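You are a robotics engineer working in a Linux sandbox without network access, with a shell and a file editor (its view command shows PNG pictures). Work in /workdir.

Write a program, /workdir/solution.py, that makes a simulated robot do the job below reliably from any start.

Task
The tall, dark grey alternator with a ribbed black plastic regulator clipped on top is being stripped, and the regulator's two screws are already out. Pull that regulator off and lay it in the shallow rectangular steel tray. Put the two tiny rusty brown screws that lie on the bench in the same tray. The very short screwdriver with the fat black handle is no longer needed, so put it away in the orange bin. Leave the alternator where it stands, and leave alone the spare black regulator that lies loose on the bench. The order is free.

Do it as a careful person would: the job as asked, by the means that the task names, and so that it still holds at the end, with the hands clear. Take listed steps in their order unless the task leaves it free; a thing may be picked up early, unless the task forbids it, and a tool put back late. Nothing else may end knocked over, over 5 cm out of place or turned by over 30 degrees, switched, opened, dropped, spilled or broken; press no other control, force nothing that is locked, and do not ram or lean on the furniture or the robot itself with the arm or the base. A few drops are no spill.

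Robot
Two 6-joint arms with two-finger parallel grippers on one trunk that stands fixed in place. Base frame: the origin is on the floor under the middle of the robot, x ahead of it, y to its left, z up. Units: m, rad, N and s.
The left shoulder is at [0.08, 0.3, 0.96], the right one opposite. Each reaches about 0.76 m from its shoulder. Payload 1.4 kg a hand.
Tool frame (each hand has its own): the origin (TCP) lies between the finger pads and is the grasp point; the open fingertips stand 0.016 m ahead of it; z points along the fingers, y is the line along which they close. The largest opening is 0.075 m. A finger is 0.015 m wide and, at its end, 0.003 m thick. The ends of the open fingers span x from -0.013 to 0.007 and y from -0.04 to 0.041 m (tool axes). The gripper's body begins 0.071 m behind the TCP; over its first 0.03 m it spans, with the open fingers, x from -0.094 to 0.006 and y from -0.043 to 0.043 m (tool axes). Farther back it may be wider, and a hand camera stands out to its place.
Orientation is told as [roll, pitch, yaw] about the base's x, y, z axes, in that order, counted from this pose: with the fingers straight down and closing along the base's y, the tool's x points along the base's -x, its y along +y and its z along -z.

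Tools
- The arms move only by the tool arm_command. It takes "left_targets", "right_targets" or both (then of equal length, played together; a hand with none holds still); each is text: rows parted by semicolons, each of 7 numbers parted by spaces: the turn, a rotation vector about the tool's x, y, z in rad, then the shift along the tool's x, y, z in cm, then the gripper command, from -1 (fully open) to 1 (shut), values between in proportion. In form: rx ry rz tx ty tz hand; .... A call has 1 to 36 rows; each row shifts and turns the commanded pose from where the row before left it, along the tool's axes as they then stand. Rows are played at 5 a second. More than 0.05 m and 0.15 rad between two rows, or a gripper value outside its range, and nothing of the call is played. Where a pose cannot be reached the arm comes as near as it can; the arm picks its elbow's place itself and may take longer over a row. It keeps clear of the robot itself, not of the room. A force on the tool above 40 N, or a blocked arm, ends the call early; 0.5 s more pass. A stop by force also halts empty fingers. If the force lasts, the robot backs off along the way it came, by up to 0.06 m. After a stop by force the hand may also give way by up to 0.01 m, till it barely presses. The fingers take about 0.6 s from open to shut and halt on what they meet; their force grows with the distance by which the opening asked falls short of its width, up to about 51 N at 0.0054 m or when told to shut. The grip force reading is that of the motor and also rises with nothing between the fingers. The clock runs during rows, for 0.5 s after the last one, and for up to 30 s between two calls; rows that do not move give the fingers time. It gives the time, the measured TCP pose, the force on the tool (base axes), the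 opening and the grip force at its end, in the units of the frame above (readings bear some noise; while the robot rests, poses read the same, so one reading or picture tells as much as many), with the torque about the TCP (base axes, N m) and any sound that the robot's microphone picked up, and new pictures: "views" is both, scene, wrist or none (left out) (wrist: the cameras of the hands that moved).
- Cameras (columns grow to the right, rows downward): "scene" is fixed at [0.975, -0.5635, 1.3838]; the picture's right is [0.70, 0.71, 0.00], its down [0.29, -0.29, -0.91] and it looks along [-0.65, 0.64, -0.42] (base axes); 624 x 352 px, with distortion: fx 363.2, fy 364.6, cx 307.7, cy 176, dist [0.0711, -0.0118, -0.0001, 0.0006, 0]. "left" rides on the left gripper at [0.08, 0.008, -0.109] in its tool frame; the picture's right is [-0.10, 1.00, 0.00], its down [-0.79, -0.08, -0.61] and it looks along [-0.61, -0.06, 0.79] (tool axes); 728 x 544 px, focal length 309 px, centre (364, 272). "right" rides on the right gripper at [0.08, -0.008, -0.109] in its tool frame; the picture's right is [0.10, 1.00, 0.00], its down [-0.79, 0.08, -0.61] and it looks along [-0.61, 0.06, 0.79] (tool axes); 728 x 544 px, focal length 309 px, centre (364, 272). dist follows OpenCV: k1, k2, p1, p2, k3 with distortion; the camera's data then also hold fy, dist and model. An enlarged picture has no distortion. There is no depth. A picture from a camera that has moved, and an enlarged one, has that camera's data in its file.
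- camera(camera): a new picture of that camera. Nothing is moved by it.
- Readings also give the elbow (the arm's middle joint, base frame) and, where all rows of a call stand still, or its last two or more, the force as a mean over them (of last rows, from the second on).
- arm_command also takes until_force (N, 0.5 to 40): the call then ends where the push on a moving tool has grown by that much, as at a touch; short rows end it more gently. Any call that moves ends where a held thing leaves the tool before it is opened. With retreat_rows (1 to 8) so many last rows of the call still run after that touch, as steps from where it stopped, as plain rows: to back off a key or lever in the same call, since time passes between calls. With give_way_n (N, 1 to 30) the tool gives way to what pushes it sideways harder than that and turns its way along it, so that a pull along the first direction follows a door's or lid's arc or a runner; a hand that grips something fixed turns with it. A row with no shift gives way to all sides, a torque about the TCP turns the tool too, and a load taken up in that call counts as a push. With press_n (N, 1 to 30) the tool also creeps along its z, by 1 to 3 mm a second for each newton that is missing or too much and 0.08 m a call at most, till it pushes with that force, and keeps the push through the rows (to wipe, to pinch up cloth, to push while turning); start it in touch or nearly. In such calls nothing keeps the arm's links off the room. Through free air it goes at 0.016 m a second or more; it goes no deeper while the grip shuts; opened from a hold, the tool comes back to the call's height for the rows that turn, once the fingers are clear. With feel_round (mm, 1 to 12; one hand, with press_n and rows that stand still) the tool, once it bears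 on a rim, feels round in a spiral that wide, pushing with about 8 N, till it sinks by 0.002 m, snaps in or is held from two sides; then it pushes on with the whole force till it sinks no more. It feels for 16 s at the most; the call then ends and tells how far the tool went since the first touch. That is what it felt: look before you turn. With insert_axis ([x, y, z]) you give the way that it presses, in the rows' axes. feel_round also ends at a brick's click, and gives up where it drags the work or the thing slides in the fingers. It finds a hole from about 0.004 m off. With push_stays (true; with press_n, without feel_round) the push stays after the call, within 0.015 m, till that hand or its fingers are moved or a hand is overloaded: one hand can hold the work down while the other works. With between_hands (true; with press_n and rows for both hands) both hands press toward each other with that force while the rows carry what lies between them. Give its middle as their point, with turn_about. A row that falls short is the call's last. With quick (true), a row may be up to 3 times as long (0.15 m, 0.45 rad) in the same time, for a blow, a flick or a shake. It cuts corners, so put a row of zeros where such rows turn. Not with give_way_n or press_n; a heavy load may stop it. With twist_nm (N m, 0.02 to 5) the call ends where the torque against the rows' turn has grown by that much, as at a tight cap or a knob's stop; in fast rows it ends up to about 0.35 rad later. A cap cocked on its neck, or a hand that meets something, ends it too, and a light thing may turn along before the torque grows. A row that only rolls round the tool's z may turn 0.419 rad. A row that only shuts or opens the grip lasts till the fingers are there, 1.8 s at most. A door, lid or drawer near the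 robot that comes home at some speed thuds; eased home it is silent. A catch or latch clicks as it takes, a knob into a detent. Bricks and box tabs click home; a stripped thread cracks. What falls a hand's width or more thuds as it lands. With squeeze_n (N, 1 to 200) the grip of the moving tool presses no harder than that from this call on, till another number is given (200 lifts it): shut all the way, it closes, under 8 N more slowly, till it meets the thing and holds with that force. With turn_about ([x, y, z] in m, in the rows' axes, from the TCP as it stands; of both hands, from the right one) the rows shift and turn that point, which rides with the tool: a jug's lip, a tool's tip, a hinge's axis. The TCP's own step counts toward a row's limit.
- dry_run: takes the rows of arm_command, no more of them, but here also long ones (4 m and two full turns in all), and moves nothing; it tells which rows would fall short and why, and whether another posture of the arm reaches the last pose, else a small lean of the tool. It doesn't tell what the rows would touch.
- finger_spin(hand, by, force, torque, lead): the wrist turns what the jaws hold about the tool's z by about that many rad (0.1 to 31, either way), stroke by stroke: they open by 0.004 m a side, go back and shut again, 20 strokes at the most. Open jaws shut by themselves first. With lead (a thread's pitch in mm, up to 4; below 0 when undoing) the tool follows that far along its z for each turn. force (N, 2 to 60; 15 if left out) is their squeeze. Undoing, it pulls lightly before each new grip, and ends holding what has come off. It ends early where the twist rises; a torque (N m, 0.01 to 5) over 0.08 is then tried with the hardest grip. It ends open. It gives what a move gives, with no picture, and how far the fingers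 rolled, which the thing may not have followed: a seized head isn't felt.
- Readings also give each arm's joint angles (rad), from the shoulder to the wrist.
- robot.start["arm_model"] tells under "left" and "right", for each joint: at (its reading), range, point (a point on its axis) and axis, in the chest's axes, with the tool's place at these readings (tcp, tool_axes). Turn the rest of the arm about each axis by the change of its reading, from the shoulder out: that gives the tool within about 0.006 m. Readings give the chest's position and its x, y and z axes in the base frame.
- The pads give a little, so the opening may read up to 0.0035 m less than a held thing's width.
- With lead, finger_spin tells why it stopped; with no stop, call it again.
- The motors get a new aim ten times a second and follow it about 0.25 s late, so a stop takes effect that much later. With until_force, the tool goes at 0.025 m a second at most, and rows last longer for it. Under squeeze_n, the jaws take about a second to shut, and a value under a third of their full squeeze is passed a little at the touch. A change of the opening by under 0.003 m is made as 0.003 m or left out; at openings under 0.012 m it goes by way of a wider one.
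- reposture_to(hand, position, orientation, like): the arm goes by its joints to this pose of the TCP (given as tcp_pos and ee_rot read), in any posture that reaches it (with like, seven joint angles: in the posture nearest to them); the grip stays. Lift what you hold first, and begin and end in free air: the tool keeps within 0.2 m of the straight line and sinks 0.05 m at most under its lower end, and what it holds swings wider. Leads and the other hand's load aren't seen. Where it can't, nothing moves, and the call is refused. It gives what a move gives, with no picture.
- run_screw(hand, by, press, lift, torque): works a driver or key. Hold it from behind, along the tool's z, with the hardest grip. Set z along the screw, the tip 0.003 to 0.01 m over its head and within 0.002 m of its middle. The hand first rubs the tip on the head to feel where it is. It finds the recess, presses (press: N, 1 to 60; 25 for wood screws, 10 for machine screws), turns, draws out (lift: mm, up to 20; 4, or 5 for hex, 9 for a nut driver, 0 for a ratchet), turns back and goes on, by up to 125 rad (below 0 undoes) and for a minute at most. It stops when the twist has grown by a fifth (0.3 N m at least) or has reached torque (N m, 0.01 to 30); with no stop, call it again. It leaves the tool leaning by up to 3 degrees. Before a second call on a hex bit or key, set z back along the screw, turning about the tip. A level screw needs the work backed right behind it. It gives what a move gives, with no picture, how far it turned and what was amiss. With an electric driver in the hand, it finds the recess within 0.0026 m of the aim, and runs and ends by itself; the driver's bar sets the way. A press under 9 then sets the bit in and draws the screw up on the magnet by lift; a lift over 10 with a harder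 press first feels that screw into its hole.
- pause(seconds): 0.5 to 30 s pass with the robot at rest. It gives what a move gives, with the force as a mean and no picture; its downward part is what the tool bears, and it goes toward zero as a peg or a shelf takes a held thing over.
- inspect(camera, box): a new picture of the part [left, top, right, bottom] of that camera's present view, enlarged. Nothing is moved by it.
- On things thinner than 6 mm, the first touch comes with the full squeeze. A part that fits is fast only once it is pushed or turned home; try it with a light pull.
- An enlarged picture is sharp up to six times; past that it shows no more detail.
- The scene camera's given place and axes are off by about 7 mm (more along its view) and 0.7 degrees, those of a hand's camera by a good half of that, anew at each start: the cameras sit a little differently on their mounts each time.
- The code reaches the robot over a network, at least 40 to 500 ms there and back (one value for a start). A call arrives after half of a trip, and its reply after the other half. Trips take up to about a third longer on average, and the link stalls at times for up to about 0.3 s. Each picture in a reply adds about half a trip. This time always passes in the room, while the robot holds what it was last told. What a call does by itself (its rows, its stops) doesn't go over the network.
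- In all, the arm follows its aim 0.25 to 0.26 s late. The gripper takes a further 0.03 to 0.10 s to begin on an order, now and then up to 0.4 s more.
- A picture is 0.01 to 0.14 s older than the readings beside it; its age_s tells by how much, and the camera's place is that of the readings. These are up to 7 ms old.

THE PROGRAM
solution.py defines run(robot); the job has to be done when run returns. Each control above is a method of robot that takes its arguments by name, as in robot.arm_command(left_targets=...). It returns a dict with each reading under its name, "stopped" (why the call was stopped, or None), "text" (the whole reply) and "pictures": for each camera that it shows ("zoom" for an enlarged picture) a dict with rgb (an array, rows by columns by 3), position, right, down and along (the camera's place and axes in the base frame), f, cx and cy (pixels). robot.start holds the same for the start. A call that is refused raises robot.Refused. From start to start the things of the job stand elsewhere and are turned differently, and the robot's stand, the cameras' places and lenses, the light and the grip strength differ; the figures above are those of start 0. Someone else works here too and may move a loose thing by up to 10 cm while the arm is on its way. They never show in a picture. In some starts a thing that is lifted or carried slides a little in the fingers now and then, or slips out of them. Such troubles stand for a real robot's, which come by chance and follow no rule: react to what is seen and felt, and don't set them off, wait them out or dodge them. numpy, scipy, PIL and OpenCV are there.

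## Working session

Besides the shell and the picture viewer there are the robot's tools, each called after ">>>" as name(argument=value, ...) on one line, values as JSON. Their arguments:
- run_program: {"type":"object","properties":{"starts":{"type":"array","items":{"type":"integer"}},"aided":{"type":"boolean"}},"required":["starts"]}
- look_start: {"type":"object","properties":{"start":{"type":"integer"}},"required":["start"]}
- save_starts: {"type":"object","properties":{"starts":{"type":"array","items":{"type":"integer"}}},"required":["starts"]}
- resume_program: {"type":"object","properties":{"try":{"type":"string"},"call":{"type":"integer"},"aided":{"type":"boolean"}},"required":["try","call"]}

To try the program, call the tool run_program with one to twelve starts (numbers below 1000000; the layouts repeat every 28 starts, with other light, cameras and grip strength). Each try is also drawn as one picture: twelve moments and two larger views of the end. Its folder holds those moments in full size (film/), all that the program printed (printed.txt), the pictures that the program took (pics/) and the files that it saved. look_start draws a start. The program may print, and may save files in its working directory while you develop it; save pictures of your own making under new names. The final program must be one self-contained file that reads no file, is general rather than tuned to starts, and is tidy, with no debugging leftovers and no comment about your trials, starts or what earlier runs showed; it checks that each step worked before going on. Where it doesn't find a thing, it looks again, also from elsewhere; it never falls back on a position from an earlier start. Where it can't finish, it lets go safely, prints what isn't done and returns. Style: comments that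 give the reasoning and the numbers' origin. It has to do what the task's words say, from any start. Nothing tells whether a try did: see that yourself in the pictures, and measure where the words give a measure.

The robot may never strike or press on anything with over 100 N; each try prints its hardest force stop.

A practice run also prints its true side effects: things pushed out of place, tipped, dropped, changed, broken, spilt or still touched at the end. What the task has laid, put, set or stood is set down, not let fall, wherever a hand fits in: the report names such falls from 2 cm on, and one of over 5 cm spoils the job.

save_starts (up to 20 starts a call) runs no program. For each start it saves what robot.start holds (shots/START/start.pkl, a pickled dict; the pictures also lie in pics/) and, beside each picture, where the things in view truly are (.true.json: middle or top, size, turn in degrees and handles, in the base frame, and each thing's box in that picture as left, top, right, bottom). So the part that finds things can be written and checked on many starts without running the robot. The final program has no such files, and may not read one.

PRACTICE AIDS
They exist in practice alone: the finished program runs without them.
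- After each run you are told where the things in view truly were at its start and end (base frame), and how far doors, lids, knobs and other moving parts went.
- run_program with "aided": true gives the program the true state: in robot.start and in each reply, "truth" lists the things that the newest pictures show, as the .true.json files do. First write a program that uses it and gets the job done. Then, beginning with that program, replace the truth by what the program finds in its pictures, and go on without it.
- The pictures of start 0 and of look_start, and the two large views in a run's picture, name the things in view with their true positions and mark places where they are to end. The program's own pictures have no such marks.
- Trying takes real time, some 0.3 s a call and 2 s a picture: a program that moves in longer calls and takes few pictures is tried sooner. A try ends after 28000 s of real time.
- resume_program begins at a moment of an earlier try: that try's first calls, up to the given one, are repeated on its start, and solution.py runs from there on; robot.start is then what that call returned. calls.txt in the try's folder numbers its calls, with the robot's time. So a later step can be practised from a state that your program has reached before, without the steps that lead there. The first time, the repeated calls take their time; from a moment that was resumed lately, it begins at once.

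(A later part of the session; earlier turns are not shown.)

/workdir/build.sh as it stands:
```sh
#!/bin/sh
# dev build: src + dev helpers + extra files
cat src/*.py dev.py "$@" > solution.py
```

```bash
cd /workdir && head -c 29000 src/i_job.py
```

```text
# ---------------------------------------------------------------- the job

WHOLE_BENCH = (0.25, -0.6), (0.8, 0.6)  # all that the arms can reach
# What a look from the front misses: behind the near walls, and on either side of the alternator.
NOOKS = [(TRAY, (-0.065, 0, 0)), (BIN, (-0.04, 0, 0)), (ALTERNATOR, (0.04, -0.12, 0)),
         (ALTERNATOR, (0.04, 0.12, 0))]
SPARE = 0.010  # the fingers open by so much to let go
HARMLESS_FALL = 0.045  # a part that falls into its place from higher up is laid down anew
ATTEMPTS = 10  # rounds of looking and acting for one part; the screwdriver needs three at best


def bearing(hand, point):
    return np.arctan2(*(point[:2] - hand.chain.shoulder[:2])[::-1])


class Load:
    """What a hand holds, as points from its fingertips in the tool's axes."""

    def __init__(self, part, form, pose, stance, width):
        """The jaws have lined the thing up with themselves and centred it, but left its pitch."""
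        axes, swing = tool_axes(stance), np.cos(pose[3] - stance[3])
        ahead, pitch = np.sign(swing), np.arctan2(np.sin(pose[4]), np.cos(pose[4]) * abs(swing))
        self.part, self.width, self.flip = part, width, np.arccos(ahead)
        self.lean = stance[4] - ahead * pitch  # at which it is level
        self.origin = (pose[:3] - stance[:3]) @ axes * (1, 0, 1)
        lined_up = posed(pose, stance[3] + self.flip, pitch, ahead * stance[5])
        self.body, blade = (self.origin + turned(p, lined_up) @ axes for p in (form.body, form.blade))
        self.points, self.middle = np.r_[self.body, blade], self.body.mean(0)

    def resting(self, x, y, floor, heading, lean):
        """The stance in which it rests on this floor with its middle at x, y."""
        axes = tool_axes(posed((x, y, floor), heading, lean))
        xy = (x, y) - axes[:2] @ self.middle
        return posed((*xy, floor - (self.body @ axes[2]).min()), heading, lean)

    def pose_below(self, stance, bench):
        xy = stance[:2] + tool_axes(stance)[:2] @ self.origin
        return posed((*xy, bench + self.part.height), stance[3] + self.flip)


class Job:
    def __init__(self, robot):
        self.hands = [Hand(robot, side) for side in ("left", "right")]
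        self.room = None
        self.laid = set()  # the parts that came down gently and were not touched since
        self.touched = False

    def prepare(self):
        """Look over the bench, calibrate the arms on it, and note where things seem to be."""
        for hand in self.hands:  # up and back from the bench's edge first
            hand.move(posed((0.33, hand.stance[1], hand.chain.points[1, 2] + 0.02), 0, 10 * DEG))
        shots = {hand: survey(hand) for hand in self.hands}
        for hand in self.hands:
            hand.find_fingers(shots[hand])
        spots = calibrate(self.hands, [(hand, *shot) for hand in self.hands for shot in shots[hand]])
        for hand in self.hands:
            grey = colour_at([hand.view(*shot) for shot in shots[hand]], spots)
            # No channel is dimmed, so that overexposed white stays white.
            hand.balance, hand.home = grey.max() / grey, hand.stance
        self.room = Room(spots, [hand.view(*shot) for hand in self.hands for shot in shots[hand]])
        log('bench %.4f' % self.room.bench)
        for thing in (TRAY, BIN, SEATED, SCREWDRIVER, *SCREWS):
            found = thing.find(self.room.views, WHOLE_BENCH, self.room, proof=0.7)
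            if found:
                self.room.note(thing, found[0])
        for thing in (SEATED, BIN, TRAY):  # the hands do not go down before these are known
            if thing not in self.room.poses:
                self.locate(thing)
        self.room.first_poses = dict(self.room.poses)

    # ------------------------------------------------------------ moving

    def hand_for(self, point):
        """The hand that holds something, or else the nearer one; the one on the tray's side
        counts as 12 cm nearer, since most of the work is its own."""
        tray = self.room.poses.get(TRAY, np.zeros(3))
        return min(self.hands, key=lambda hand: (
            hand.load is None,
            distance(hand.chain.shoulder, point[:3]) - 0.12 * (hand.chain.shoulder[1] * tray[1] > 0)))

    @staticmethod
    def shape(hand, opening=0):
        points = gripper_points(max(opening, hand.reading.opening))
        return points if hand.load is None else np.r_[points, hand.load.points]

    def check_hold(self, hand, stopped):
        if hand.load is not None and stopped:
            hand.set_opening(0)  # time for the fingers to shut, if they are empty
        if hand.load is not None and hand.reading.opening < 0.3 * hand.load.width:
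            load, hand.load = hand.load, None
            self.room.poses[load.part] = load.pose_below(hand.stance, self.room.bench)
            lowest = hand.stance[2] + (load.body @ tool_axes(hand.stance)[2]).min()
            if lowest - self.room.bench < HARMLESS_FALL:
                self.laid.add(load.part)
            hand.set_opening(0.02)  # the fingers may have caught an end of it
            raise Trouble(f"the {load.part.name} slipped out of the fingers")

    def step(self, hand, stance, speed):
        stopped = hand.move(stance, speed)["stopped"]
        log('   step', hand.side, np.r_[stance[:3] * 1e3, stance[3:] / DEG], (hand.stance - stance)[:3] * 1e3, '%.1f' % (hand.reading.opening * 1e3), hand.reading.force)
        self.check_hold(hand, stopped)
        if stopped or distance(hand.stance[:3], stance[:3]) > 0.03:
            raise Trouble(f"the {hand.side} hand was held up")

    def travel(self, hand, goal):
        for stance in Route(self.room, hand, goal, self.shape(hand)).corners():
            self.step(hand, stance, 0.12 if hand.load is None else 0.08)

    def park(self, but=None):
        for hand in self.hands:
            if hand is not but and hand.load is None and distance(hand.stance[:3], hand.home[:3]) > 0.03:
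                self.travel(hand, hand.home)

    def go_in(self, hand, stance, start):
        """From the start of the way in to its end, gently; returns what is missing of it."""
        if distance(hand.stance[:2], start[:2]) > 0.004:
            self.step(hand, start, 0.04)
        # A flat way leads under an overhang, where a few mm of height count: it is crept all along.
        back, stopped = unit(start[:3] - stance[:3]), None
        if back[2] > 0.6:  # friction alone reads up to 15 N
            stopped = hand.move(stance + posed(0.008 * back), 0.04, until_force=18)["stopped"]
        miss = stance[:3] - hand.stance[:3] if stopped else hand.creep(stance)
        self.check_hold(hand, stopped)
        return miss

    # ------------------------------------------------------------ looking

    def look_at(self, point):
        """Pictures of a place from three sides, each as steep as the arm's reach allows. The hand
        stays short of the alternator's shaft: the back of the bench is full of tall things."""
        room, hand, views = self.room, self.hand_for(point), []
        farthest = room.posts[ALTERNATOR][0][0] if ALTERNATOR in room.posts else room.front + 0.08
        self.park(but=hand)
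        for side in np.array([30, 0, -30]) * DEG * np.sign(hand.stance[1] - point[1]):
            heading = bearing(hand, point) - side
            options = [(0.03 * lean + 0.1 * way + 0.02 * abs(askew),
                        backed_off(posed(point, heading + askew, lean), way))
                       for way, askew, lean in grid((0.11, 0.14, 0.18, 0.22),
                                                    np.arange(-20, 21, 10) * DEG,
                                                    np.arange(10, 61, 5) * DEG)]
            options = [(cost + 0.02 * room.obscured(stance[:3] + tool_axes(stance) @ CAMERA, point),
                        stance) for cost, stance in options if stance[0] < farthest]
            stance, _ = room.choose([hand], options, self.shape(hand, WIDEST),
                                    lambda s: raised(s, -0.025))
            if stance is not None:
                self.travel(hand, stance)
                if hand.load is None and hand.reading.opening < 0.04:  # they are in the view
                    hand.set_opening(WIDEST)
                views.append(hand.look())
        for box in (TRAY, BIN):
            if views and box in room.poses and distance(room.poses[box][:2], point[:2]) < 0.16:
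                for pose in box.find(views, around(room.poses[box], 0.2), room, proof=1.6)[:1]:
                    room.note(box, pose)
        return views

    def spot(self, forms, lead):
        """Look at one place; returns the form of a thing that fits best there, or None. A good
        match that lies well aside gets a look of its own, and the two looks are rated together."""
        views = []
        for _ in range(2):
            views += self.look_at(lead)
            found = [(rating / form.least_rating, form, pose) for form in forms if views
                     for rating, pose in form.rated(views, around(lead), self.room)]
            proof, form, pose = max(found, key=lambda entry: entry[0], default=(0, None, lead))
            if proof < 0.75 or distance(pose[:3], lead[:3]) < 0.04:
                break
            lead = pose
        if proof < 1:
            return None
        self.room.note(form, pose)
        return form

    def leads(self, forms):
        """Places to look at: where the thing was and the nooks near that, what a new look round
        suggests, and the other nooks."""
        room = self.room
        last = [room.poses[form] for form in forms if form in room.poses][:1]
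        nooks = [placed([offset], room.poses[thing])[0, :2] for thing, offset in NOOKS
                 if thing in room.poses and isinstance(forms[0], Part)]
        nooks = [np.r_[xy, room.bench + forms[0].height] for xy in nooks]
        near = [bool(last) and distance(nook[:2], last[0][:2]) < 0.12 for nook in nooks]
        yield from last + [nook for nook, is_near in zip(nooks, near) if is_near]
        self.park()
        room.views = [hand.view(*shot) for hand in self.hands if hand.load is None
                      for shot in survey(hand)]
        yield from forms[0].find(room.views, WHOLE_BENCH, room, proof=0.5)[:2]
        if len(forms) > 1:
            yield from room.newly_black(room.views, Chart(*WHOLE_BENCH, 3 * MM))[:3]
        yield from (nook for nook, is_near in zip(nooks, near) if not is_near)

    def locate(self, *forms):
        """Find a thing in one of the forms that it may have now; returns that form."""
        for lead in self.leads(forms):
            form = self.spot(forms, lead)
            if form:
                return form
        raise Trouble(f"the {forms[0].name} was not found")

    def locate_regulator(self):
        poses = self.room.poses
        if not any(form in poses for form in LOOSE):
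            return self.locate(SEATED)
        form, place = (REGULATOR, REGULATOR) if REGULATOR in self.laid else (CROOKED, SEATED)
        return place in poses and self.spot([form], poses[place]) or self.locate(*LOOSE)

    def moved_box(self, view):
        """A container that this view plainly shows in a new place, or None."""
        for box in (TRAY, BIN):
            found = box.find([view], around(self.room.poses[box], 0.2), self.room, proof=2)
            if found and not alike(found[0], self.room.poses[box], 0.014):
                return box
        return None

    def confirm(self, hand, thing):
        """A last look from the start of the way in: is the thing still there? So flat a view tells
        little of a small thing's distance, so it only corrects the pose sideways."""
        view, pose = hand.look(), self.room.poses[thing]
        if view.place[2] < pose[2] + 0.01:  # behind flat fingers the camera sees nothing of it
            return True
        if isinstance(thing, Container):
            found = thing.find([view], around(pose, 0.2), self.room)
            return bool(found) and alike(found[0], pose, 0.008)
        if self.moved_box(view):
            return False
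        if isinstance(thing, (Screw, MountedRegulator)):
            view = hand.zoom(view, pose[:3], 0.05)
        ray = unit(pose[:3] - view.place)
        across = unit(np.cross(ray, UP))
        for seen in thing.find([view], around(pose, 0.08), self.room, proof=0.6):
            miss = seen[:3] - pose[:3]
            if np.linalg.norm(np.cross(miss, ray)) < 0.007 and np.linalg.norm(miss) < 0.02:
                log('   sideways %.1f' % (miss @ across * 1e3))
                self.room.note(thing, pose + posed(miss @ across * across))
                return True
        return False

    def approach(self, hand, thing, plan, way_in):
        """Go to the start of the way in, and again if things have moved; returns the stance."""
        poses, unmoved = self.room.poses, False
        for _ in range(4):
            self.park(but=hand)
            before, stance = dict(poses), plan()
            if stance is None:
                raise Trouble(f"the {hand.side} hand finds no room at the {thing.name}")
            self.travel(hand, way_in(stance))
            if unmoved or self.confirm(hand, thing):
                return moved_along(stance, before[thing], poses[thing])
            if self.locate(*forms_of(thing)) is not thing:
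                break
            unmoved = all(alike(before[t], poses[t], 0.008) for t in (thing, TRAY, BIN))
        raise Trouble(f"the {thing.name} does not keep still")

    # ------------------------------------------------------------ picking up and laying down

    def way_in(self, form, stance):
        return (BIN if self.room.holds(BIN, form) else form).way_in(stance)

    def grasp(self, hand, form):
        """The opening and the stance of the grip with the most room, or None."""
        room, pose, found = self.room, self.room.poses[form], []
        leeway = [ALTERNATOR if isinstance(form, MountedRegulator) else form], 3 * MM
        for rank, (opening, points) in enumerate(form.grips):
            # Nothing else may come between the fingers, and neither of them below the bench.
            between = grid((0,), np.linspace(-1, 1, 17) * opening / 2, (0,))
            jaws = np.r_[gripper_points(opening), between, between + (-0.03, 0, -0.03)]
            options = [(cost, raised(stance, max(0, room.bench - stance[2] + np.abs(
                tool_axes(stance)[2, :2]) @ (0.005, opening / 2))))
                       for cost, stance in form.grasps(pose, opening, points, bearing(hand, pose))]
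            stance, merit = room.choose([hand], options, jaws, functools.partial(self.way_in, form), *leeway)
            if stance is not None:
                found.append((merit - 0.005 * rank, opening, stance))
                if merit > CLEAR - 0.005:  # no later grip can beat it
                    break
        return max(found, key=lambda entry: entry[0])[1:] if found else None

    def pick(self, hand, part, form):
        def plan():
            opening, stance = self.grasp(hand, form) or (hand.reading.opening, None)
            hand.set_opening(opening)
            return stance

        stance = self.approach(hand, form, plan, functools.partial(self.way_in, form))
        top, opening, self.touched = self.way_in(form, stance), hand.reading.opening, True
        if np.abs(self.go_in(hand, stance, top)).max() > 0.006:
            trouble = "met something"
        else:
            hand.set_opening(0, form.sink, squeeze_n=form.squeeze)
            log('  grip %.1f' % (hand.reading.opening * 1e3), hand.reading.force)
            trouble = f"shut to {hand.reading.opening / MM:.1f} mm"
            if form.widths[0] < hand.reading.opening < form.widths[1]:
                hand.load = Load(part, form, self.room.poses[form], hand.stance, hand.reading.opening)
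                self.room.clear_away(part)
                self.laid.discard(part)
                if self.lift(hand, stance, top, form.lift_speed):
                    return
                hand.load, trouble = None, "could not lift"
            hand.set_opening(opening)
        self.room.snags.append(stance)
        self.step(hand, top, 0.05)
        raise Trouble(f"the fingers {trouble} at the {form.name}")

    def rake(self, screw):
        """Draw a screw out from under the alternator, where open fingers do not fit. Shut and
        tilted, they reach in behind it from the side."""
        room, shape, options = self.room, gripper_points(0), []
        for heading, lean, tilt in grid(np.arange(-30, 91, 5), np.arange(0, 36, 5),
                                        np.outer((1, -1), (20, 35, 46, 52, 58)).flat) * DEG:
            x, _, z = tool_axes(posed(UP, 0, lean, tilt)) @ shape[shape[:, 2] > -0.03].T
            behind = 0.010 - x[z < z.min() + 0.01].min()  # half the screw and 4 mm to spare
            foot = posed((*room.poses[screw][:2], room.bench), heading, lean, tilt)
            options.append((0, shifted(foot, behind, 0.003 * np.sign(tilt), MM - z.min())))

        def ways(stance):
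            """In from the side, and the stroke toward the robot."""
            return shifted(stance, 0, -0.03 * np.sign(stance[5]), 0.01), shifted(stance, -0.028, 0, 0)

        (stance, _), hand = max(((room.choose([hand], options, shape, ways, [screw]), hand)
                                 for hand in self.hands), key=lambda entry: entry[0][1])
        if stance is None:
            raise Trouble("no hand gets at the screw")
        side, end = ways(stance)
        self.park(but=hand)
        hand.set_opening(0)
        self.travel(hand, side)
        for goal in (side, stance, end):
            hand.creep(goal)
        room.note(screw, room.poses[screw] + (end - stance) / 2)
        self.step(hand, ways(end)[0], 0.04)

    def lift(self, hand, stance, top, speed):
        """Straight up if there is room, as the way in may begin beyond the bench's edge."""
        path = np.linspace(stance, raised(stance, top[2] - stance[2]), 5)
        gaps = [self.room.clearance(point, self.shape(hand)) for point in path]
        if min(gaps) > min(gaps[0], 0.008) - MM and hand.reaches(path[-1]):
            top = path[-1]
        stopped = hand.move(top, speed)["stopped"]
        log('   lift', (hand.stance - top)[:3] * 1e3, '%.1f' % (hand.reading.opening * 1e3), hand.reading.force)
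        self.check_hold(hand, stopped)
        return distance(hand.stance[:3], top[:3]) < 0.022

    def let_go(self, hand, stance, top):
        """Lower the load till it rests, open a little, and draw back."""
        lowest = [(points @ tool_axes(stance)[2]).min() for points in (hand.load.points, hand.load.body)]
        if self.go_in(hand, stance, top)[2] < -0.02 - np.ptp(lowest):  # a blade may touch first
            self.room.snags.append(stance)
            self.step(hand, top, 0.05)
            raise Trouble(f"the {hand.load.part.name} met something on its way down")
        self.release(hand, top)

    def release(self, hand, top):
        self.room.note(hand.load.part, hand.load.pose_below(hand.stance, self.room.bench))
        hand.load = None
        hand.set_opening(min(hand.reading.opening + SPARE, WIDEST))
        self.step(hand, top, 0.05)

    def leans(self, load):
        """Options (cost, lean) to lay a load down; at another lean it lands on one end."""
        tips = [(abs(wrap(change, np.pi)), load.lean + change) for change in np.arange(-180, 180, 5) * DEG]
        return [(load.part.tip_cost * tip, lean) for tip, lean in tips
                if 0 < lean < 72 * DEG and tip < load.part.most_tip + DEG]

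    def lay_in(self, hand, box):
        def plan():
            pose, floor = self.room.poses[box], self.room.bench + box.floor
            options = [(cost + more, hand.load.resting(*placed([(x, y, 0)], pose)[0, :2], floor,
                                                       pose[3] + heading, lean))
                       for cost, x, y, heading in hand.load.part.places
                       for more, lean in self.leans(hand.load)]
            shape = self.shape(hand, hand.reading.opening + SPARE)
            for short in (0, 0.005, 0.01):  # where the hand does not fit, it lets go just above
                stance, _ = self.room.choose(
                    [hand], [(cost, raised(stance, short)) for cost, stance in options], shape, box.way_in)
                if stance is not None:
                    return stance
            return None

        stance = self.approach(hand, box, plan, box.way_in)
        part = hand.load.part
        self.let_go(hand, stance, box.way_in(stance))
        self.laid.add(part)

    def free_places(self, load, toward):
        """Options (cost, stance) to lay a load on bare bench, well away from its edge."""
        room, chart, options = self.room, Chart((0.3, -0.3), (0.62, 0.3), 2 * MM), []
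        bare = room.bare_bench(chart)
        footprint = grid(np.arange(-15, 40, 3), np.arange(-24, 25, 3), (0,)) * MM
        for heading in np.arange(-50, 51, 10) * DEG:
            covered = 1 - chart.correlate(bare, footprint @ turn([0, 0, -heading]), 1 / len(footprint))
            for i, j in np.argwhere(covered[::2, ::2] < 0.08) * 2:
                point = np.r_[chart.xy[i, j], room.bench]
                inland = room.inland(point)
                if inland > 0.016 and all(outside_box(point, room.poses[box], box.size) > 0
                                          for box in (TRAY, BIN)):
                    cost = (0.05 * covered[i, j] + 0.002 * abs(heading) + 0.3 * max(0, 0.03 - inland)
                            + 0.05 * distance(point[:2], toward[:2]))
                    options += [(cost + 0.01 * abs(lean - load.lean), load.resting(*point, heading, lean))
                                for lean in np.array([26, 32, 38, 44]) * DEG]
        return options

    def lay_on_bench(self, hands, toward):
        """The first hand lays its load where all these hands reach it."""
        hand, part = hands[0], hands[0].load.part
        above = functools.partial(raised, height=0.03)
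        for _ in range(3):
            stance, _ = self.room.choose(hands, self.free_places(hand.load, toward),
                                         self.shape(hand, part.grips[0][0]), above)
            if stance is None:
                break
            self.travel(hand, above(stance))
            moved = self.moved_box(hand.look())
            if not moved:
                return self.let_go(hand, stance, above(stance))
            self.locate(moved)
        raise Trouble(f"there is no free place for the {part.name}")

    # ------------------------------------------------------------ the steps

    def advance(self, part):
        """Look where the part is and bring it one stage on; True once it is seen in its place."""
        room = self.room
        taker = min(self.hands, key=lambda h: distance(h.chain.shoulder, room.poses[part.box][:3]))
        hand = next((hand for hand in self.hands if hand.load is not None), None)
        if hand is None:
            form = self.locate_regulator() if part is REGULATOR else self.locate(*forms_of(part))
            inside = room.holds(part.box, form)
            if inside and part in self.laid:
                return True
            near = self.hand_for(room.poses[form])
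            hand = next((hand for hand in sorted(self.hands, key=lambda h: h is not near)
                         if self.grasp(hand, form) is not None), None)
            if hand is None:
                if inside:  # it fell in, and where the fingers cannot set it right
                    return True
                if part not in SCREWS:
                    raise Trouble(f"no hand gets at the {form.name}")
                self.rake(part)
                return False
            self.pick(hand, part, form)
        if hand is taker:
            self.lay_in(hand, part.box)
        else:  # neither arm reaches both ends of the bench
            self.lay_on_bench([hand, taker], room.poses[part.box])
        return False

    def unload(self, hand):
        """Get rid of a load without letting it fall: on bare bench, or else on what is below."""
        try:
            self.lay_on_bench([hand], hand.stance)
        except Trouble:
            if hand.load is not None:
                top = hand.stance
                hand.move(np.r_[top[:2], self.room.bench, top[3:]], 0.025, until_force=15)
                self.release(hand, top)

    def put_away(self, part):
        """Returns None when it is done, or else what stood in the way."""
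        troubles = []
        for _ in range(ATTEMPTS):
            log('==', part.name)
            try:
                if self.advance(part):
                    return None
            except Trouble as trouble:
                log('TROUBLE', trouble)
                troubles.append(str(trouble))
                if troubles.count(troubles[-1]) == (4 if "fingers" in troubles[-1] else 2):
                    break
        for hand in self.hands:
            if hand.load is not None:
                self.unload(hand)
        return troubles[-1] if troubles else "it was not seen there"


def run(robot):
    # The screws go first: they lie on the only free strip of the bench, where the screwdriver
    # changes hands and where a falling regulator would hit them.
    parts = (*SCREWS, SCREWDRIVER, REGULATOR)
    job, undone = Job(robot), dict.fromkeys(parts, "it was not begun")
    try:
        job.prepare()
        # Laid things may be moved too. So the screws are checked before the regulator joins them,
        # and all is looked over until a round passes in which nothing had to be touched.
        for order in ((*SCREWS, SCREWDRIVER, *SCREWS, REGULATOR), parts, parts):
            job.touched = False
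            for part in order:
                undone[part] = job.put_away(part)
            if not job.touched:
                break
        job.park()
    except (Trouble, robot.Refused) as trouble:
        print(f"Stopped: {trouble}.")
    for part, reason in undone.items():
        if reason:
            print(f"Not done: the {part.name} into the {part.box.name}: {reason}.")
```

```bash
cd /workdir && tail -c +29001 src/i_job.py; cat exp_state.py; cat ed.py
```

```text
# dev: resume from a dumped state; res.txt = "RUN_startS call part-name [drop mm] [stop]"
def run(robot):
    L=open('/workdir/res.txt').read().strip().split('\n');open('/workdir/res.txt','w').write('\n'.join(L[1:]));a=L[0].split();print(a);rb=_Robot(robot);rb.n=int(a[1]);log('RES',a)
    folder='/workdir/runs/'+a[0];job=load_state(folder,int(a[1]),rb)
    open('data.pkl','wb').write(open(folder+'/data.pkl','rb').read())
    part=_things()[a[2]]
    if 'aim' in a:
        h=job.hands[a[a.index('aim')+1]=='right'];v=np.array(a[a.index('aim')+2:a.index('aim')+8],float)
        h.reading=Reading(robot.start,h.side,h.chain,h.reading);h.aim=h.motor_pose(posed(v[:3]*MM,*v[3:]*DEG));h.grip=1-2*min(h.reading.opening/WIDEST,1)
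    if 'drop' in a:
        at=float(a[a.index('drop')+1])*MM;mv=Hand.move;done=[0]
        def move(self,stance,speed=0.12,**o):
            if self.load is not None and done[0]>=0:
                d=distance(self.stance[:3],stance[:3])
                if done[0]+d>at:
                    r=mv(self,self.stance+(stance-self.stance)*(at-done[0])/d,speed,**o);done[0]=-1
                    print('DROP at',self.stance[:3]*1e3);log('DROP at',self.stance[:3]*1e3)
                    self.set_opening(min(self.reading.opening+.012,.075));self.robot.pause(seconds=.5)
                    return {**r,'stopped':'dev drop'}
                done[0]+=d
            return mv(self,stance,speed,**o)
        Hand.move=move
    if 'stop' in a:
        try: job.advance(part)
        except Trouble as t: log('TROUBLE',t)
        dump_state(job,'fell');job.look_at(job.room.poses[part]);return
    print(job.put_away(part));job.park()
def edit(p,*pairs):
    s=open(p).read()
    for a,b in zip(pairs[::2],pairs[1::2]):
        assert s.count(a)==1,(s.count(a),a)
        s=s.replace(a,b)
    open(p,'w').write(s)
```

```bash
cd /workdir && grep -H -e TROUBLE -e STOPPED runs/056_start*/log.txt | cut -c1-150; ./build.sh; python -c "import solution" && echo built
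```

```text
built
```

>>> run_program(starts=[119,120,121,122,123,124,125,126])

```text
start 119: the program ran to its end; ended at 582 s after 314 calls; force stops 0; side effects: none; picture: runs/057_start119/film.png
truly, at the start (base frame, m): worn regulator middle [0.598, 0.086, 1.022], turned -78.0 degrees; steel parts tray top [0.61, -0.075, 0.883], turned 0.0 degrees; regulator screw middle [0.502, -0.087, 0.886], turned 152.0 degrees; steel parts tray middle [0.61, -0.075, 0.891], turned 0.0 degrees; regulator screw middle [0.502, -0.119, 0.886], turned -132.0 degrees; stubby screwdriver middle [0.645, 0.287, 0.896], turned -90.0 degrees; orange parts bin middle [0.59, -0.2, 0.915], turned 0.0 degrees; red test lead middle [0.501, 0.235, 0.831]; black test lead middle [0.501, 0.204, 0.806]; cross-peen hammer middle [0.56, -0.485, 0.894], turned -102.0 degrees; black test probe middle [0.569, 0.139, 0.885], turned -26.0 degrees; red tool tin middle [0.571, 0.463, 0.892], turned -19.0 degrees; cross bit middle [0.563, 0.474, 0.89], turned -105.0 degrees; flat bit middle [0.601, 0.457, 0.89], turned -117.0 degrees; multimeter dial middle [0.653, 0.362, 0.915], turned to 0.0 degrees (shut -100.0, open 100.0); digital multimeter middle [0.662, 0.363, 0.901], turned -86.0 degrees
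truly, at the end (base frame, m): worn regulator middle [0.611, -0.079, 0.898], turned -93.0 degrees; steel parts tray top [0.597, -0.078, 0.883], turned -3.0 degrees; regulator screw middle [0.552, -0.063, 0.888], turned 148.0 degrees; steel parts tray middle [0.597, -0.078, 0.891], turned -3.0 degrees; regulator screw middle [0.551, -0.09, 0.89], turned 131.0 degrees; stubby screwdriver middle [0.588, -0.199, 0.899], turned -90.0 degrees; orange parts bin middle [0.59, -0.2, 0.915], turned 0.0 degrees; red test probe middle [0.534, 0.201, 0.885], turned -22.0 degrees; red test lead middle [0.501, 0.235, 0.831]; cross-peen hammer middle [0.56, -0.485, 0.894], turned -102.0 degrees; black test lead middle [0.501, 0.204, 0.806]; red tool tin middle [0.571, 0.463, 0.892], turned -19.0 degrees; cross bit middle [0.563, 0.474, 0.89], turned -105.0 degrees; black test probe middle [0.569, 0.139, 0.885], turned -26.0 degrees; multimeter dial middle [0.653, 0.362, 0.915], turned to 0.0 degrees (shut -100.0, open 100.0); digital multimeter middle [0.662, 0.363, 0.901], turned -86.0 degrees
truly, parts that move: multimeter dial turns from -100 (shut) to 100 (open) degrees: 0 at the start, 0 to 0 on the way, 0 at the end; small bench drawer slides from 0 (shut) to 320 (open) mm: 0 at the start, 0 to 0 on the way, 0 at the end; wrench socket turns from 0 (shut) to 360 (open) degrees: 0 at the start, 0 to 0 on the way, 0 at the end; wrench direction switch slides from -3 (shut) to 3 (open) mm: -3 at the start, -3 to -3 on the way, -3 at the end; wrench trigger slides from 0 (shut) to 7 (open) mm: -0 at the start, -0 to -0 on the way, -0 at the end; yellow hold button slides from 0 (shut) to 2 (open) mm: -0 at the start, -0 to -0 on the way, -0 at the end; battery release button slides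 from 0 (shut) to 2 (open) mm: -0 at the start, -0 to -0 on the way, -0 at the end

start 120: the program ran to its end; ended at 398 s after 259 calls; force stops 0; side effects: none; picture: runs/057_start120/film.png
truly, at the start (base frame, m): worn regulator middle [0.548, 0.036, 1.022], turned -78.0 degrees; steel parts tray middle [0.56, -0.125, 0.891], turned 0.0 degrees; regulator screw middle [0.47, -0.05, 0.886], turned -90.0 degrees; stubby screwdriver middle [0.595, 0.237, 0.896], turned -90.0 degrees; orange parts bin middle [0.54, -0.25, 0.915], turned 0.0 degrees; red test lead middle [0.451, 0.185, 0.831]; red tool tin middle [0.521, 0.413, 0.892], turned -19.0 degrees; black test lead middle [0.451, 0.154, 0.806]; red test probe middle [0.484, 0.151, 0.885], turned -22.0 degrees; multimeter dial middle [0.603, 0.312, 0.915], turned to 0.0 degrees (shut -100.0, open 100.0); digital multimeter middle [0.612, 0.313, 0.901], turned -86.0 degrees; red tin lid middle [0.541, 0.469, 0.892], turned to 180.0 degrees (shut 0.0, open 180.0); black test probe middle [0.519, 0.089, 0.885], turned -26.0 degrees; cross-peen hammer middle [0.51, -0.535, 0.894], turned -102.0 degrees; spare regulator middle [0.637, 0.166, 0.894], turned -138.0 degrees; short brown hose middle [0.641, 0.487, 0.886]
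truly, at the end (base frame, m): worn regulator middle [0.58, -0.127, 0.898], turned -88.0 degrees; steel parts tray top [0.56, -0.126, 0.883], turned 1.0 degrees; regulator screw middle [0.517, -0.11, 0.888], turned -60.0 degrees; steel parts tray middle [0.56, -0.126, 0.891], turned 1.0 degrees; regulator screw middle [0.514, -0.141, 0.89], turned -119.0 degrees; stubby screwdriver middle [0.543, -0.249, 0.899], turned -91.0 degrees; orange parts bin middle [0.54, -0.25, 0.915], turned 0.0 degrees; red test probe middle [0.484, 0.151, 0.885], turned -22.0 degrees; red tool tin middle [0.521, 0.413, 0.892], turned -19.0 degrees; cross-peen hammer middle [0.51, -0.535, 0.894], turned -102.0 degrees; red test lead middle [0.451, 0.185, 0.831]; multimeter dial middle [0.603, 0.312, 0.915], turned to 0.0 degrees (shut -100.0, open 100.0); red tin lid middle [0.541, 0.469, 0.892], turned to 180.0 degrees (shut 0.0, open 180.0); digital multimeter middle [0.612, 0.313, 0.901], turned -86.0 degrees; black test lead middle [0.451, 0.154, 0.806]; black test probe middle [0.519, 0.089, 0.885], turned -26.0 degrees
truly, parts that move: multimeter dial turns from -100 (shut) to 100 (open) degrees: 0 at the start, 0 to 0 on the way, 0 at the end; red tin lid turns from 0 (shut) to 180 (open) degrees: 180 at the start, 180 to 180 on the way, 180 at the end; small bench drawer slides from 0 (shut) to 320 (open) mm: 0 at the start, 0 to 0 on the way, 0 at the end; wrench socket turns from 0 (shut) to 360 (open) degrees: 0 at the start, 0 to 0 on the way, 0 at the end; yellow hold button slides from 0 (shut) to 2 (open) mm: -0 at the start, -0 to -0 on the way, -0 at the end; wrench trigger slides from 0 (shut) to 7 (open) mm: -0 at the start, -0 to -0 on the way, -0 at the end; wrench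 direction switch slides from -3 (shut) to 3 (open) mm: -3 at the start, -3 to -3 on the way, -3 at the end; battery release button slides from 0 (shut) to 2 (open) mm: -0 at the start, -0 to -0 on the way, -0 at the end

start 121: the program ran to its end; ended at 508 s after 292 calls; force stops 0; side effects: none; picture: runs/057_start121/film.png
truly, at the start (base frame, m): worn regulator middle [0.498, 0.036, 1.022], turned -78.0 degrees; steel parts tray middle [0.51, -0.125, 0.891], turned 0.0 degrees; stubby screwdriver middle [0.545, 0.237, 0.896], turned -90.0 degrees; orange parts bin middle [0.49, -0.25, 0.915], turned 0.0 degrees; red test lead middle [0.401, 0.185, 0.831]; black test lead middle [0.401, 0.154, 0.806]; red tool tin middle [0.471, 0.413, 0.892], turned -19.0 degrees; red test probe middle [0.434, 0.151, 0.885], turned -22.0 degrees; cross-peen hammer middle [0.46, -0.535, 0.894], turned -102.0 degrees; multimeter dial middle [0.553, 0.312, 0.915], turned to 0.0 degrees (shut -100.0, open 100.0); red tin lid middle [0.491, 0.469, 0.892], turned to 180.0 degrees (shut 0.0, open 180.0); digital multimeter middle [0.562, 0.313, 0.901], turned -86.0 degrees; black test probe middle [0.469, 0.089, 0.885], turned -26.0 degrees; small bench drawer middle [0.544, -0.225, 0.753], slid to 0.0 (shut 0.0, open 0.32); spare regulator middle [0.587, 0.166, 0.894], turned -138.0 degrees; rotor assembly middle [0.64, -0.35, 0.941], turned -108.0 degrees
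truly, at the end (base frame, m): worn regulator middle [0.528, -0.128, 0.898], turned -87.0 degrees; steel parts tray top [0.51, -0.125, 0.883], turned 0.0 degrees; regulator screw middle [0.465, -0.108, 0.888], turned 2.0 degrees; steel parts tray middle [0.51, -0.125, 0.891], turned 0.0 degrees; regulator screw middle [0.465, -0.141, 0.888], turned 123.0 degrees; stubby screwdriver middle [0.487, -0.25, 0.899], turned -91.0 degrees; orange parts bin middle [0.49, -0.25, 0.915], turned 0.0 degrees; red tool tin middle [0.471, 0.413, 0.892], turned -19.0 degrees; cross-peen hammer middle [0.46, -0.535, 0.894], turned -102.0 degrees; multimeter dial middle [0.553, 0.312, 0.915], turned to 0.0 degrees (shut -100.0, open 100.0); red test lead middle [0.401, 0.185, 0.831]; digital multimeter middle [0.562, 0.313, 0.901], turned -86.0 degrees; red tin lid middle [0.491, 0.469, 0.892], turned to 180.0 degrees (shut 0.0, open 180.0); wrench socket middle [0.637, 0.263, 1.07], turned to 0.0 degrees (shut 0.0, open 360.0); black test probe middle [0.469, 0.089, 0.885], turned -26.0 degrees; black test lead middle [0.401, 0.154, 0.806]
truly, parts that move: multimeter dial turns from -100 (shut) to 100 (open) degrees: 0 at the start, 0 to 0 on the way, 0 at the end; red tin lid turns from 0 (shut) to 180 (open) degrees: 180 at the start, 180 to 180 on the way, 180 at the end; small bench drawer slides from 0 (shut) to 320 (open) mm: 0 at the start, 0 to 0 on the way, 0 at the end; wrench socket turns from 0 (shut) to 360 (open) degrees: 0 at the start, 0 to 0 on the way, 0 at the end; yellow hold button slides from 0 (shut) to 2 (open) mm: -0 at the start, -0 to -0 on the way, -0 at the end; wrench trigger slides from 0 (shut) to 7 (open) mm: -0 at the start, -0 to -0 on the way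, -0 at the end; battery release button slides from 0 (shut) to 2 (open) mm: -0 at the start, -0 to -0 on the way, -0 at the end; wrench direction switch slides from -3 (shut) to 3 (open) mm: -3 at the start, -3 to -3 on the way, -3 at the end

start 122: the program ran to its end; ended at 394 s after 260 calls; force stops 0; side effects: none; picture: runs/057_start122/film.png
truly, at the start (base frame, m): worn regulator middle [0.498, 0.086, 1.022], turned -78.0 degrees; steel parts tray top [0.51, -0.075, 0.883], turned 0.0 degrees; regulator screw middle [0.415, -0.067, 0.886], turned 19.0 degrees; steel parts tray middle [0.51, -0.075, 0.891], turned 0.0 degrees; regulator screw middle [0.401, 0.037, 0.886], turned -20.0 degrees; stubby screwdriver middle [0.545, 0.287, 0.896], turned -90.0 degrees; orange parts bin middle [0.49, -0.2, 0.915], turned 0.0 degrees; red test lead middle [0.401, 0.235, 0.831]; black test lead middle [0.401, 0.204, 0.806]; red test probe middle [0.434, 0.201, 0.885], turned -22.0 degrees; cross-peen hammer middle [0.46, -0.485, 0.894], turned -102.0 degrees; black test probe middle [0.469, 0.139, 0.885], turned -26.0 degrees; red tool tin middle [0.471, 0.463, 0.892], turned -19.0 degrees; cross bit middle [0.463, 0.474, 0.89], turned -105.0 degrees; flat bit middle [0.501, 0.457, 0.89], turned -117.0 degrees; multimeter dial middle [0.553, 0.362, 0.915], turned to 0.0 degrees (shut -100.0, open 100.0)
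truly, at the end (base frame, m): worn regulator middle [0.526, -0.074, 0.898], turned -90.0 degrees; steel parts tray top [0.51, -0.075, 0.883], turned 0.0 degrees; regulator screw middle [0.47, -0.052, 0.888], turned -3.0 degrees; steel parts tray middle [0.51, -0.075, 0.891], turned 0.0 degrees; regulator screw middle [0.462, -0.089, 0.89], turned -66.0 degrees; stubby screwdriver middle [0.482, -0.199, 0.899], turned -88.0 degrees; orange parts bin middle [0.49, -0.2, 0.915], turned 0.0 degrees; cross-peen hammer middle [0.46, -0.485, 0.894], turned -102.0 degrees; red test lead middle [0.401, 0.235, 0.831]; multimeter dial middle [0.553, 0.362, 0.915], turned to 0.0 degrees (shut -100.0, open 100.0); red tool tin middle [0.471, 0.463, 0.892], turned -19.0 degrees; black test probe middle [0.469, 0.139, 0.885], turned -26.0 degrees; digital multimeter middle [0.562, 0.363, 0.901], turned -86.0 degrees; black test lead middle [0.401, 0.204, 0.806]; dirty alternator middle [0.525, 0.092, 0.956], turned -78.0 degrees; spare regulator middle [0.587, 0.216, 0.894], turned -138.0 degrees
truly, parts that move: multimeter dial turns from -100 (shut) to 100 (open) degrees: 0 at the start, 0 to 0 on the way, 0 at the end; wrench socket turns from 0 (shut) to 360 (open) degrees: 0 at the start, 0 to 0 on the way, 0 at the end; wrench trigger slides from 0 (shut) to 7 (open) mm: -0 at the start, -0 to -0 on the way, -0 at the end; wrench direction switch slides from -3 (shut) to 3 (open) mm: -3 at the start, -3 to -3 on the way, -3 at the end; battery release button slides from 0 (shut) to 2 (open) mm: -0 at the start, -0 to -0 on the way, -0 at the end; small bench drawer slides from 0 (shut) to 320 (open) mm: 0 at the start, 0 to 0 on the way, 0 at the end; yellow hold button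 slides from 0 (shut) to 2 (open) mm: -0 at the start, -0 to -0 on the way, -0 at the end

start 123: the program ran to its end; ended at 1011 s after 618 calls; force stops 0; side effects: alternator screw on the floor; picture: runs/057_start123/film.png
truly, at the start (base frame, m): worn regulator middle [0.548, 0.036, 1.022], turned -78.0 degrees; steel parts tray top [0.56, -0.125, 0.883], turned 0.0 degrees; regulator screw middle [0.454, -0.138, 0.886], turned -144.0 degrees; steel parts tray middle [0.56, -0.125, 0.891], turned 0.0 degrees; regulator screw middle [0.47, -0.05, 0.886], turned -90.0 degrees; stubby screwdriver middle [0.595, 0.237, 0.896], turned -90.0 degrees; orange parts bin middle [0.54, -0.25, 0.915], turned 0.0 degrees; red test lead middle [0.451, 0.185, 0.831]; red tool tin middle [0.521, 0.413, 0.892], turned -19.0 degrees; cross bit middle [0.513, 0.424, 0.89], turned -105.0 degrees; black test lead middle [0.451, 0.154, 0.806]; red test probe middle [0.484, 0.151, 0.885], turned -22.0 degrees; multimeter dial middle [0.603, 0.312, 0.915], turned to 0.0 degrees (shut -100.0, open 100.0); digital multimeter middle [0.612, 0.313, 0.901], turned -86.0 degrees; red tin lid middle [0.541, 0.469, 0.892], turned to 180.0 degrees (shut 0.0, open 180.0); black test probe middle [0.519, 0.089, 0.885], turned -26.0 degrees
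truly, at the end (base frame, m): worn regulator middle [0.578, -0.126, 0.898], turned -91.0 degrees; steel parts tray top [0.56, -0.125, 0.883], turned 0.0 degrees; regulator screw middle [0.513, -0.141, 0.89], turned -165.0 degrees; steel parts tray middle [0.56, -0.125, 0.891], turned 0.0 degrees; stubby screwdriver middle [0.543, -0.246, 0.9], turned -88.0 degrees; orange parts bin middle [0.54, -0.25, 0.915], turned 0.0 degrees; cross bit middle [0.513, 0.41, 0.89], turned -103.0 degrees; cross bit middle [0.513, 0.424, 0.89], turned -105.0 degrees; red tool tin middle [0.521, 0.413, 0.892], turned -19.0 degrees; red test probe middle [0.484, 0.151, 0.885], turned -22.0 degrees; red test lead middle [0.451, 0.185, 0.831]; flat bit middle [0.552, 0.396, 0.89], turned -113.0 degrees; cross-peen hammer middle [0.51, -0.535, 0.894], turned -102.0 degrees; flat bit middle [0.551, 0.407, 0.89], turned -117.0 degrees; multimeter dial middle [0.603, 0.312, 0.915], turned to 0.0 degrees (shut -100.0, open 100.0); red tin lid middle [0.541, 0.469, 0.892], turned to 180.0 degrees (shut 0.0, open 180.0)
truly, parts that move: multimeter dial turns from -100 (shut) to 100 (open) degrees: 0 at the start, 0 to 0 on the way, 0 at the end; red tin lid turns from 0 (shut) to 180 (open) degrees: 180 at the start, 180 to 180 on the way, 180 at the end; wrench socket turns from 0 (shut) to 360 (open) degrees: 0 at the start, 0 to 0 on the way, 0 at the end; wrench direction switch slides from -3 (shut) to 3 (open) mm: -3 at the start, -3 to -3 on the way, -3 at the end; small bench drawer slides from 0 (shut) to 320 (open) mm: 0 at the start, 0 to 0 on the way, 0 at the end; yellow hold button slides from 0 (shut) to 2 (open) mm: -0 at the start, -0 to -0 on the way, -0 at the end; wrench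 trigger slides from 0 (shut) to 7 (open) mm: -0 at the start, -0 to -0 on the way, -0 at the end; battery release button slides from 0 (shut) to 2 (open) mm: -0 at the start, -0 to -0 on the way, -0 at the end
Not done: the screw into the steel tray: the screw was not found.

start 124: the program ran to its end; ended at 407 s after 263 calls; force stops 0; side effects: none; picture: runs/057_start124/film.png
truly, at the start (base frame, m): worn regulator middle [0.498, 0.036, 1.022], turned -78.0 degrees; steel parts tray top [0.51, -0.125, 0.883], turned 0.0 degrees; steel parts tray middle [0.51, -0.125, 0.891], turned 0.0 degrees; regulator screw middle [0.406, -0.077, 0.886], turned 140.0 degrees; stubby screwdriver middle [0.545, 0.237, 0.896], turned -90.0 degrees; orange parts bin middle [0.49, -0.25, 0.915], turned 0.0 degrees; red test lead middle [0.401, 0.185, 0.831]; black test lead middle [0.401, 0.154, 0.806]; red test probe middle [0.434, 0.151, 0.885], turned -22.0 degrees; red tool tin middle [0.471, 0.413, 0.892], turned -19.0 degrees; cross bit middle [0.463, 0.424, 0.89], turned -105.0 degrees; cross-peen hammer middle [0.46, -0.535, 0.894], turned -102.0 degrees; multimeter dial middle [0.553, 0.312, 0.915], turned to 0.0 degrees (shut -100.0, open 100.0); red tin lid middle [0.491, 0.469, 0.892], turned to 180.0 degrees (shut 0.0, open 180.0); digital multimeter middle [0.562, 0.313, 0.901], turned -86.0 degrees; black test probe middle [0.469, 0.089, 0.885], turned -26.0 degrees
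truly, at the end (base frame, m): worn regulator middle [0.523, -0.125, 0.898], turned -90.0 degrees; steel parts tray top [0.509, -0.125, 0.883], turned 0.0 degrees; regulator screw middle [0.463, -0.107, 0.89], turned 55.0 degrees; steel parts tray middle [0.509, -0.125, 0.891], turned 0.0 degrees; regulator screw middle [0.464, -0.141, 0.89], turned 128.0 degrees; stubby screwdriver middle [0.476, -0.249, 0.897], turned -175.0 degrees; orange parts bin middle [0.49, -0.25, 0.915], turned 0.0 degrees; red tool tin middle [0.471, 0.413, 0.892], turned -19.0 degrees; cross bit middle [0.463, 0.424, 0.89], turned -105.0 degrees; cross-peen hammer middle [0.46, -0.535, 0.894], turned -102.0 degrees; multimeter dial middle [0.553, 0.312, 0.915], turned to 0.0 degrees (shut -100.0, open 100.0); red tin lid middle [0.491, 0.469, 0.892], turned to 180.0 degrees (shut 0.0, open 180.0); digital multimeter middle [0.562, 0.313, 0.901], turned -86.0 degrees; black test lead middle [0.401, 0.154, 0.806]; black test probe middle [0.469, 0.089, 0.885], turned -26.0 degrees; rotor assembly middle [0.64, -0.35, 0.941], turned -108.0 degrees
truly, parts that move: multimeter dial turns from -100 (shut) to 100 (open) degrees: 0 at the start, 0 to 0 on the way, 0 at the end; red tin lid turns from 0 (shut) to 180 (open) degrees: 180 at the start, 180 to 180 on the way, 180 at the end; wrench socket turns from 0 (shut) to 360 (open) degrees: 0 at the start, 0 to 0 on the way, 0 at the end; yellow hold button slides from 0 (shut) to 2 (open) mm: -0 at the start, -0 to -0 on the way, -0 at the end; wrench trigger slides from 0 (shut) to 7 (open) mm: -0 at the start, -0 to -0 on the way, -0 at the end; battery release button slides from 0 (shut) to 2 (open) mm: -0 at the start, -0 to -0 on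 the way, -0 at the end; wrench direction switch slides from -3 (shut) to 3 (open) mm: -3 at the start, -3 to -3 on the way, -3 at the end; small bench drawer slides from 0 (shut) to 320 (open) mm: 0 at the start, 0 to 0 on the way, 0 at the end

start 125: the program ran to its end; ended at 455 s after 255 calls; force stops 0; side effects: none; picture: runs/057_start125/film.png
truly, at the start (base frame, m): worn regulator middle [0.548, 0.086, 1.022], turned -78.0 degrees; regulator screw middle [0.451, -0.008, 0.886], turned -179.0 degrees; steel parts tray middle [0.56, -0.075, 0.891], turned 0.0 degrees; regulator screw middle [0.457, -0.11, 0.886], turned 160.0 degrees; stubby screwdriver middle [0.595, 0.287, 0.896], turned -90.0 degrees; orange parts bin middle [0.54, -0.2, 0.915], turned 0.0 degrees; red test lead middle [0.451, 0.235, 0.831]; red test probe middle [0.484, 0.201, 0.885], turned -22.0 degrees; black test lead middle [0.451, 0.204, 0.806]; cross bit middle [0.513, 0.46, 0.89], turned -103.0 degrees; black test probe middle [0.519, 0.139, 0.885], turned -26.0 degrees; red tool tin middle [0.521, 0.463, 0.892], turned -19.0 degrees; cross bit middle [0.513, 0.474, 0.89], turned -105.0 degrees; multimeter dial middle [0.603, 0.362, 0.915], turned to 0.0 degrees (shut -100.0, open 100.0); flat bit middle [0.551, 0.457, 0.89], turned -117.0 degrees; digital multimeter middle [0.612, 0.363, 0.901], turned -86.0 degrees
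truly, at the end (base frame, m): worn regulator middle [0.573, -0.075, 0.898], turned -91.0 degrees; steel parts tray top [0.56, -0.075, 0.883], turned 0.0 degrees; regulator screw middle [0.511, -0.089, 0.89], turned 145.0 degrees; steel parts tray middle [0.56, -0.075, 0.891], turned 0.0 degrees; regulator screw middle [0.518, -0.055, 0.888], turned 128.0 degrees; stubby screwdriver middle [0.544, -0.198, 0.899], turned -90.0 degrees; orange parts bin middle [0.54, -0.2, 0.915], turned 0.0 degrees; red test probe middle [0.484, 0.201, 0.885], turned -22.0 degrees; cross-peen hammer middle [0.51, -0.485, 0.894], turned -102.0 degrees; red test lead middle [0.451, 0.235, 0.831]; red tool tin middle [0.521, 0.463, 0.892], turned -19.0 degrees; black test probe middle [0.519, 0.139, 0.885], turned -26.0 degrees; black test lead middle [0.451, 0.204, 0.806]; multimeter dial middle [0.603, 0.362, 0.915], turned to 0.0 degrees (shut -100.0, open 100.0); digital multimeter middle [0.612, 0.363, 0.901], turned -86.0 degrees; dirty alternator middle [0.575, 0.092, 0.956], turned -78.0 degrees
truly, parts that move: multimeter dial turns from -100 (shut) to 100 (open) degrees: 0 at the start, 0 to 0 on the way, 0 at the end; wrench socket turns from 0 (shut) to 360 (open) degrees: 0 at the start, 0 to 0 on the way, 0 at the end; wrench direction switch slides from -3 (shut) to 3 (open) mm: -3 at the start, -3 to -3 on the way, -3 at the end; wrench trigger slides from 0 (shut) to 7 (open) mm: -0 at the start, -0 to -0 on the way, -0 at the end; red tin lid turns from 0 (shut) to 180 (open) degrees: 180 at the start, 180 to 180 on the way, 180 at the end; small bench drawer slides from 0 (shut) to 320 (open) mm: 0 at the start, 0 to 0 on the way, 0 at the end; yellow hold button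 slides from 0 (shut) to 2 (open) mm: -0 at the start, -0 to -0 on the way, -0 at the end; battery release button slides from 0 (shut) to 2 (open) mm: -0 at the start, -0 to -0 on the way, -0 at the end

start 126: the program ran to its end; ended at 429 s after 266 calls; force stops 0; side effects: none; picture: runs/057_start126/film.png
truly, at the start (base frame, m): worn regulator middle [0.548, 0.036, 1.022], turned -78.0 degrees; steel parts tray top [0.56, -0.125, 0.883], turned 0.0 degrees; regulator screw middle [0.461, -0.113, 0.886], turned -18.0 degrees; steel parts tray middle [0.56, -0.125, 0.891], turned 0.0 degrees; stubby screwdriver middle [0.595, 0.237, 0.896], turned -90.0 degrees; orange parts bin middle [0.54, -0.25, 0.915], turned 0.0 degrees; red test lead middle [0.451, 0.185, 0.831]; red tool tin middle [0.521, 0.413, 0.892], turned -19.0 degrees; cross bit middle [0.513, 0.424, 0.89], turned -105.0 degrees; black test lead middle [0.451, 0.154, 0.806]; red test probe middle [0.484, 0.151, 0.885], turned -22.0 degrees; digital multimeter middle [0.612, 0.313, 0.901], turned -86.0 degrees; red tin lid middle [0.541, 0.469, 0.892], turned to 180.0 degrees (shut 0.0, open 180.0); black test probe middle [0.519, 0.089, 0.885], turned -26.0 degrees; cross-peen hammer middle [0.51, -0.535, 0.894], turned -102.0 degrees; spare regulator middle [0.637, 0.166, 0.894], turned -138.0 degrees
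truly, at the end (base frame, m): worn regulator middle [0.575, -0.125, 0.898], turned -91.0 degrees; steel parts tray top [0.56, -0.125, 0.883], turned 0.0 degrees; regulator screw middle [0.517, -0.14, 0.888], turned -25.0 degrees; steel parts tray middle [0.56, -0.125, 0.891], turned 0.0 degrees; regulator screw middle [0.515, -0.11, 0.89], turned -170.0 degrees; stubby screwdriver middle [0.543, -0.25, 0.899], turned -92.0 degrees; orange parts bin middle [0.54, -0.25, 0.915], turned 0.0 degrees; red test probe middle [0.484, 0.151, 0.885], turned -22.0 degrees; cross bit middle [0.513, 0.424, 0.89], turned -105.0 degrees; red tool tin middle [0.521, 0.413, 0.892], turned -19.0 degrees; red test lead middle [0.451, 0.185, 0.831]; cross-peen hammer middle [0.51, -0.535, 0.894], turned -102.0 degrees; multimeter dial middle [0.603, 0.312, 0.915], turned to 0.0 degrees (shut -100.0, open 100.0); red tin lid middle [0.541, 0.469, 0.892], turned to 180.0 degrees (shut 0.0, open 180.0); black test lead middle [0.451, 0.154, 0.806]; digital multimeter middle [0.612, 0.313, 0.901], turned -86.0 degrees
truly, parts that move: red tin lid turns from 0 (shut) to 180 (open) degrees: 180 at the start, 180 to 180 on the way, 180 at the end; small bench drawer slides from 0 (shut) to 320 (open) mm: 0 at the start, 0 to 0 on the way, 0 at the end; multimeter dial turns from -100 (shut) to 100 (open) degrees: 0 at the start, 0 to 0 on the way, 0 at the end; wrench socket turns from 0 (shut) to 360 (open) degrees: 0 at the start, 0 to 0 on the way, 0 at the end; wrench direction switch slides from -3 (shut) to 3 (open) mm: -3 at the start, -3 to -3 on the way, -3 at the end; wrench trigger slides from 0 (shut) to 7 (open) mm: -0 at the start, -0 to -0 on the way, -0 at the end; battery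 release button slides from 0 (shut) to 2 (open) mm: -0 at the start, -0 to -0 on the way, -0 at the end; yellow hold button slides from 0 (shut) to 2 (open) mm: -0 at the start, -0 to -0 on the way, -0 at the end
```

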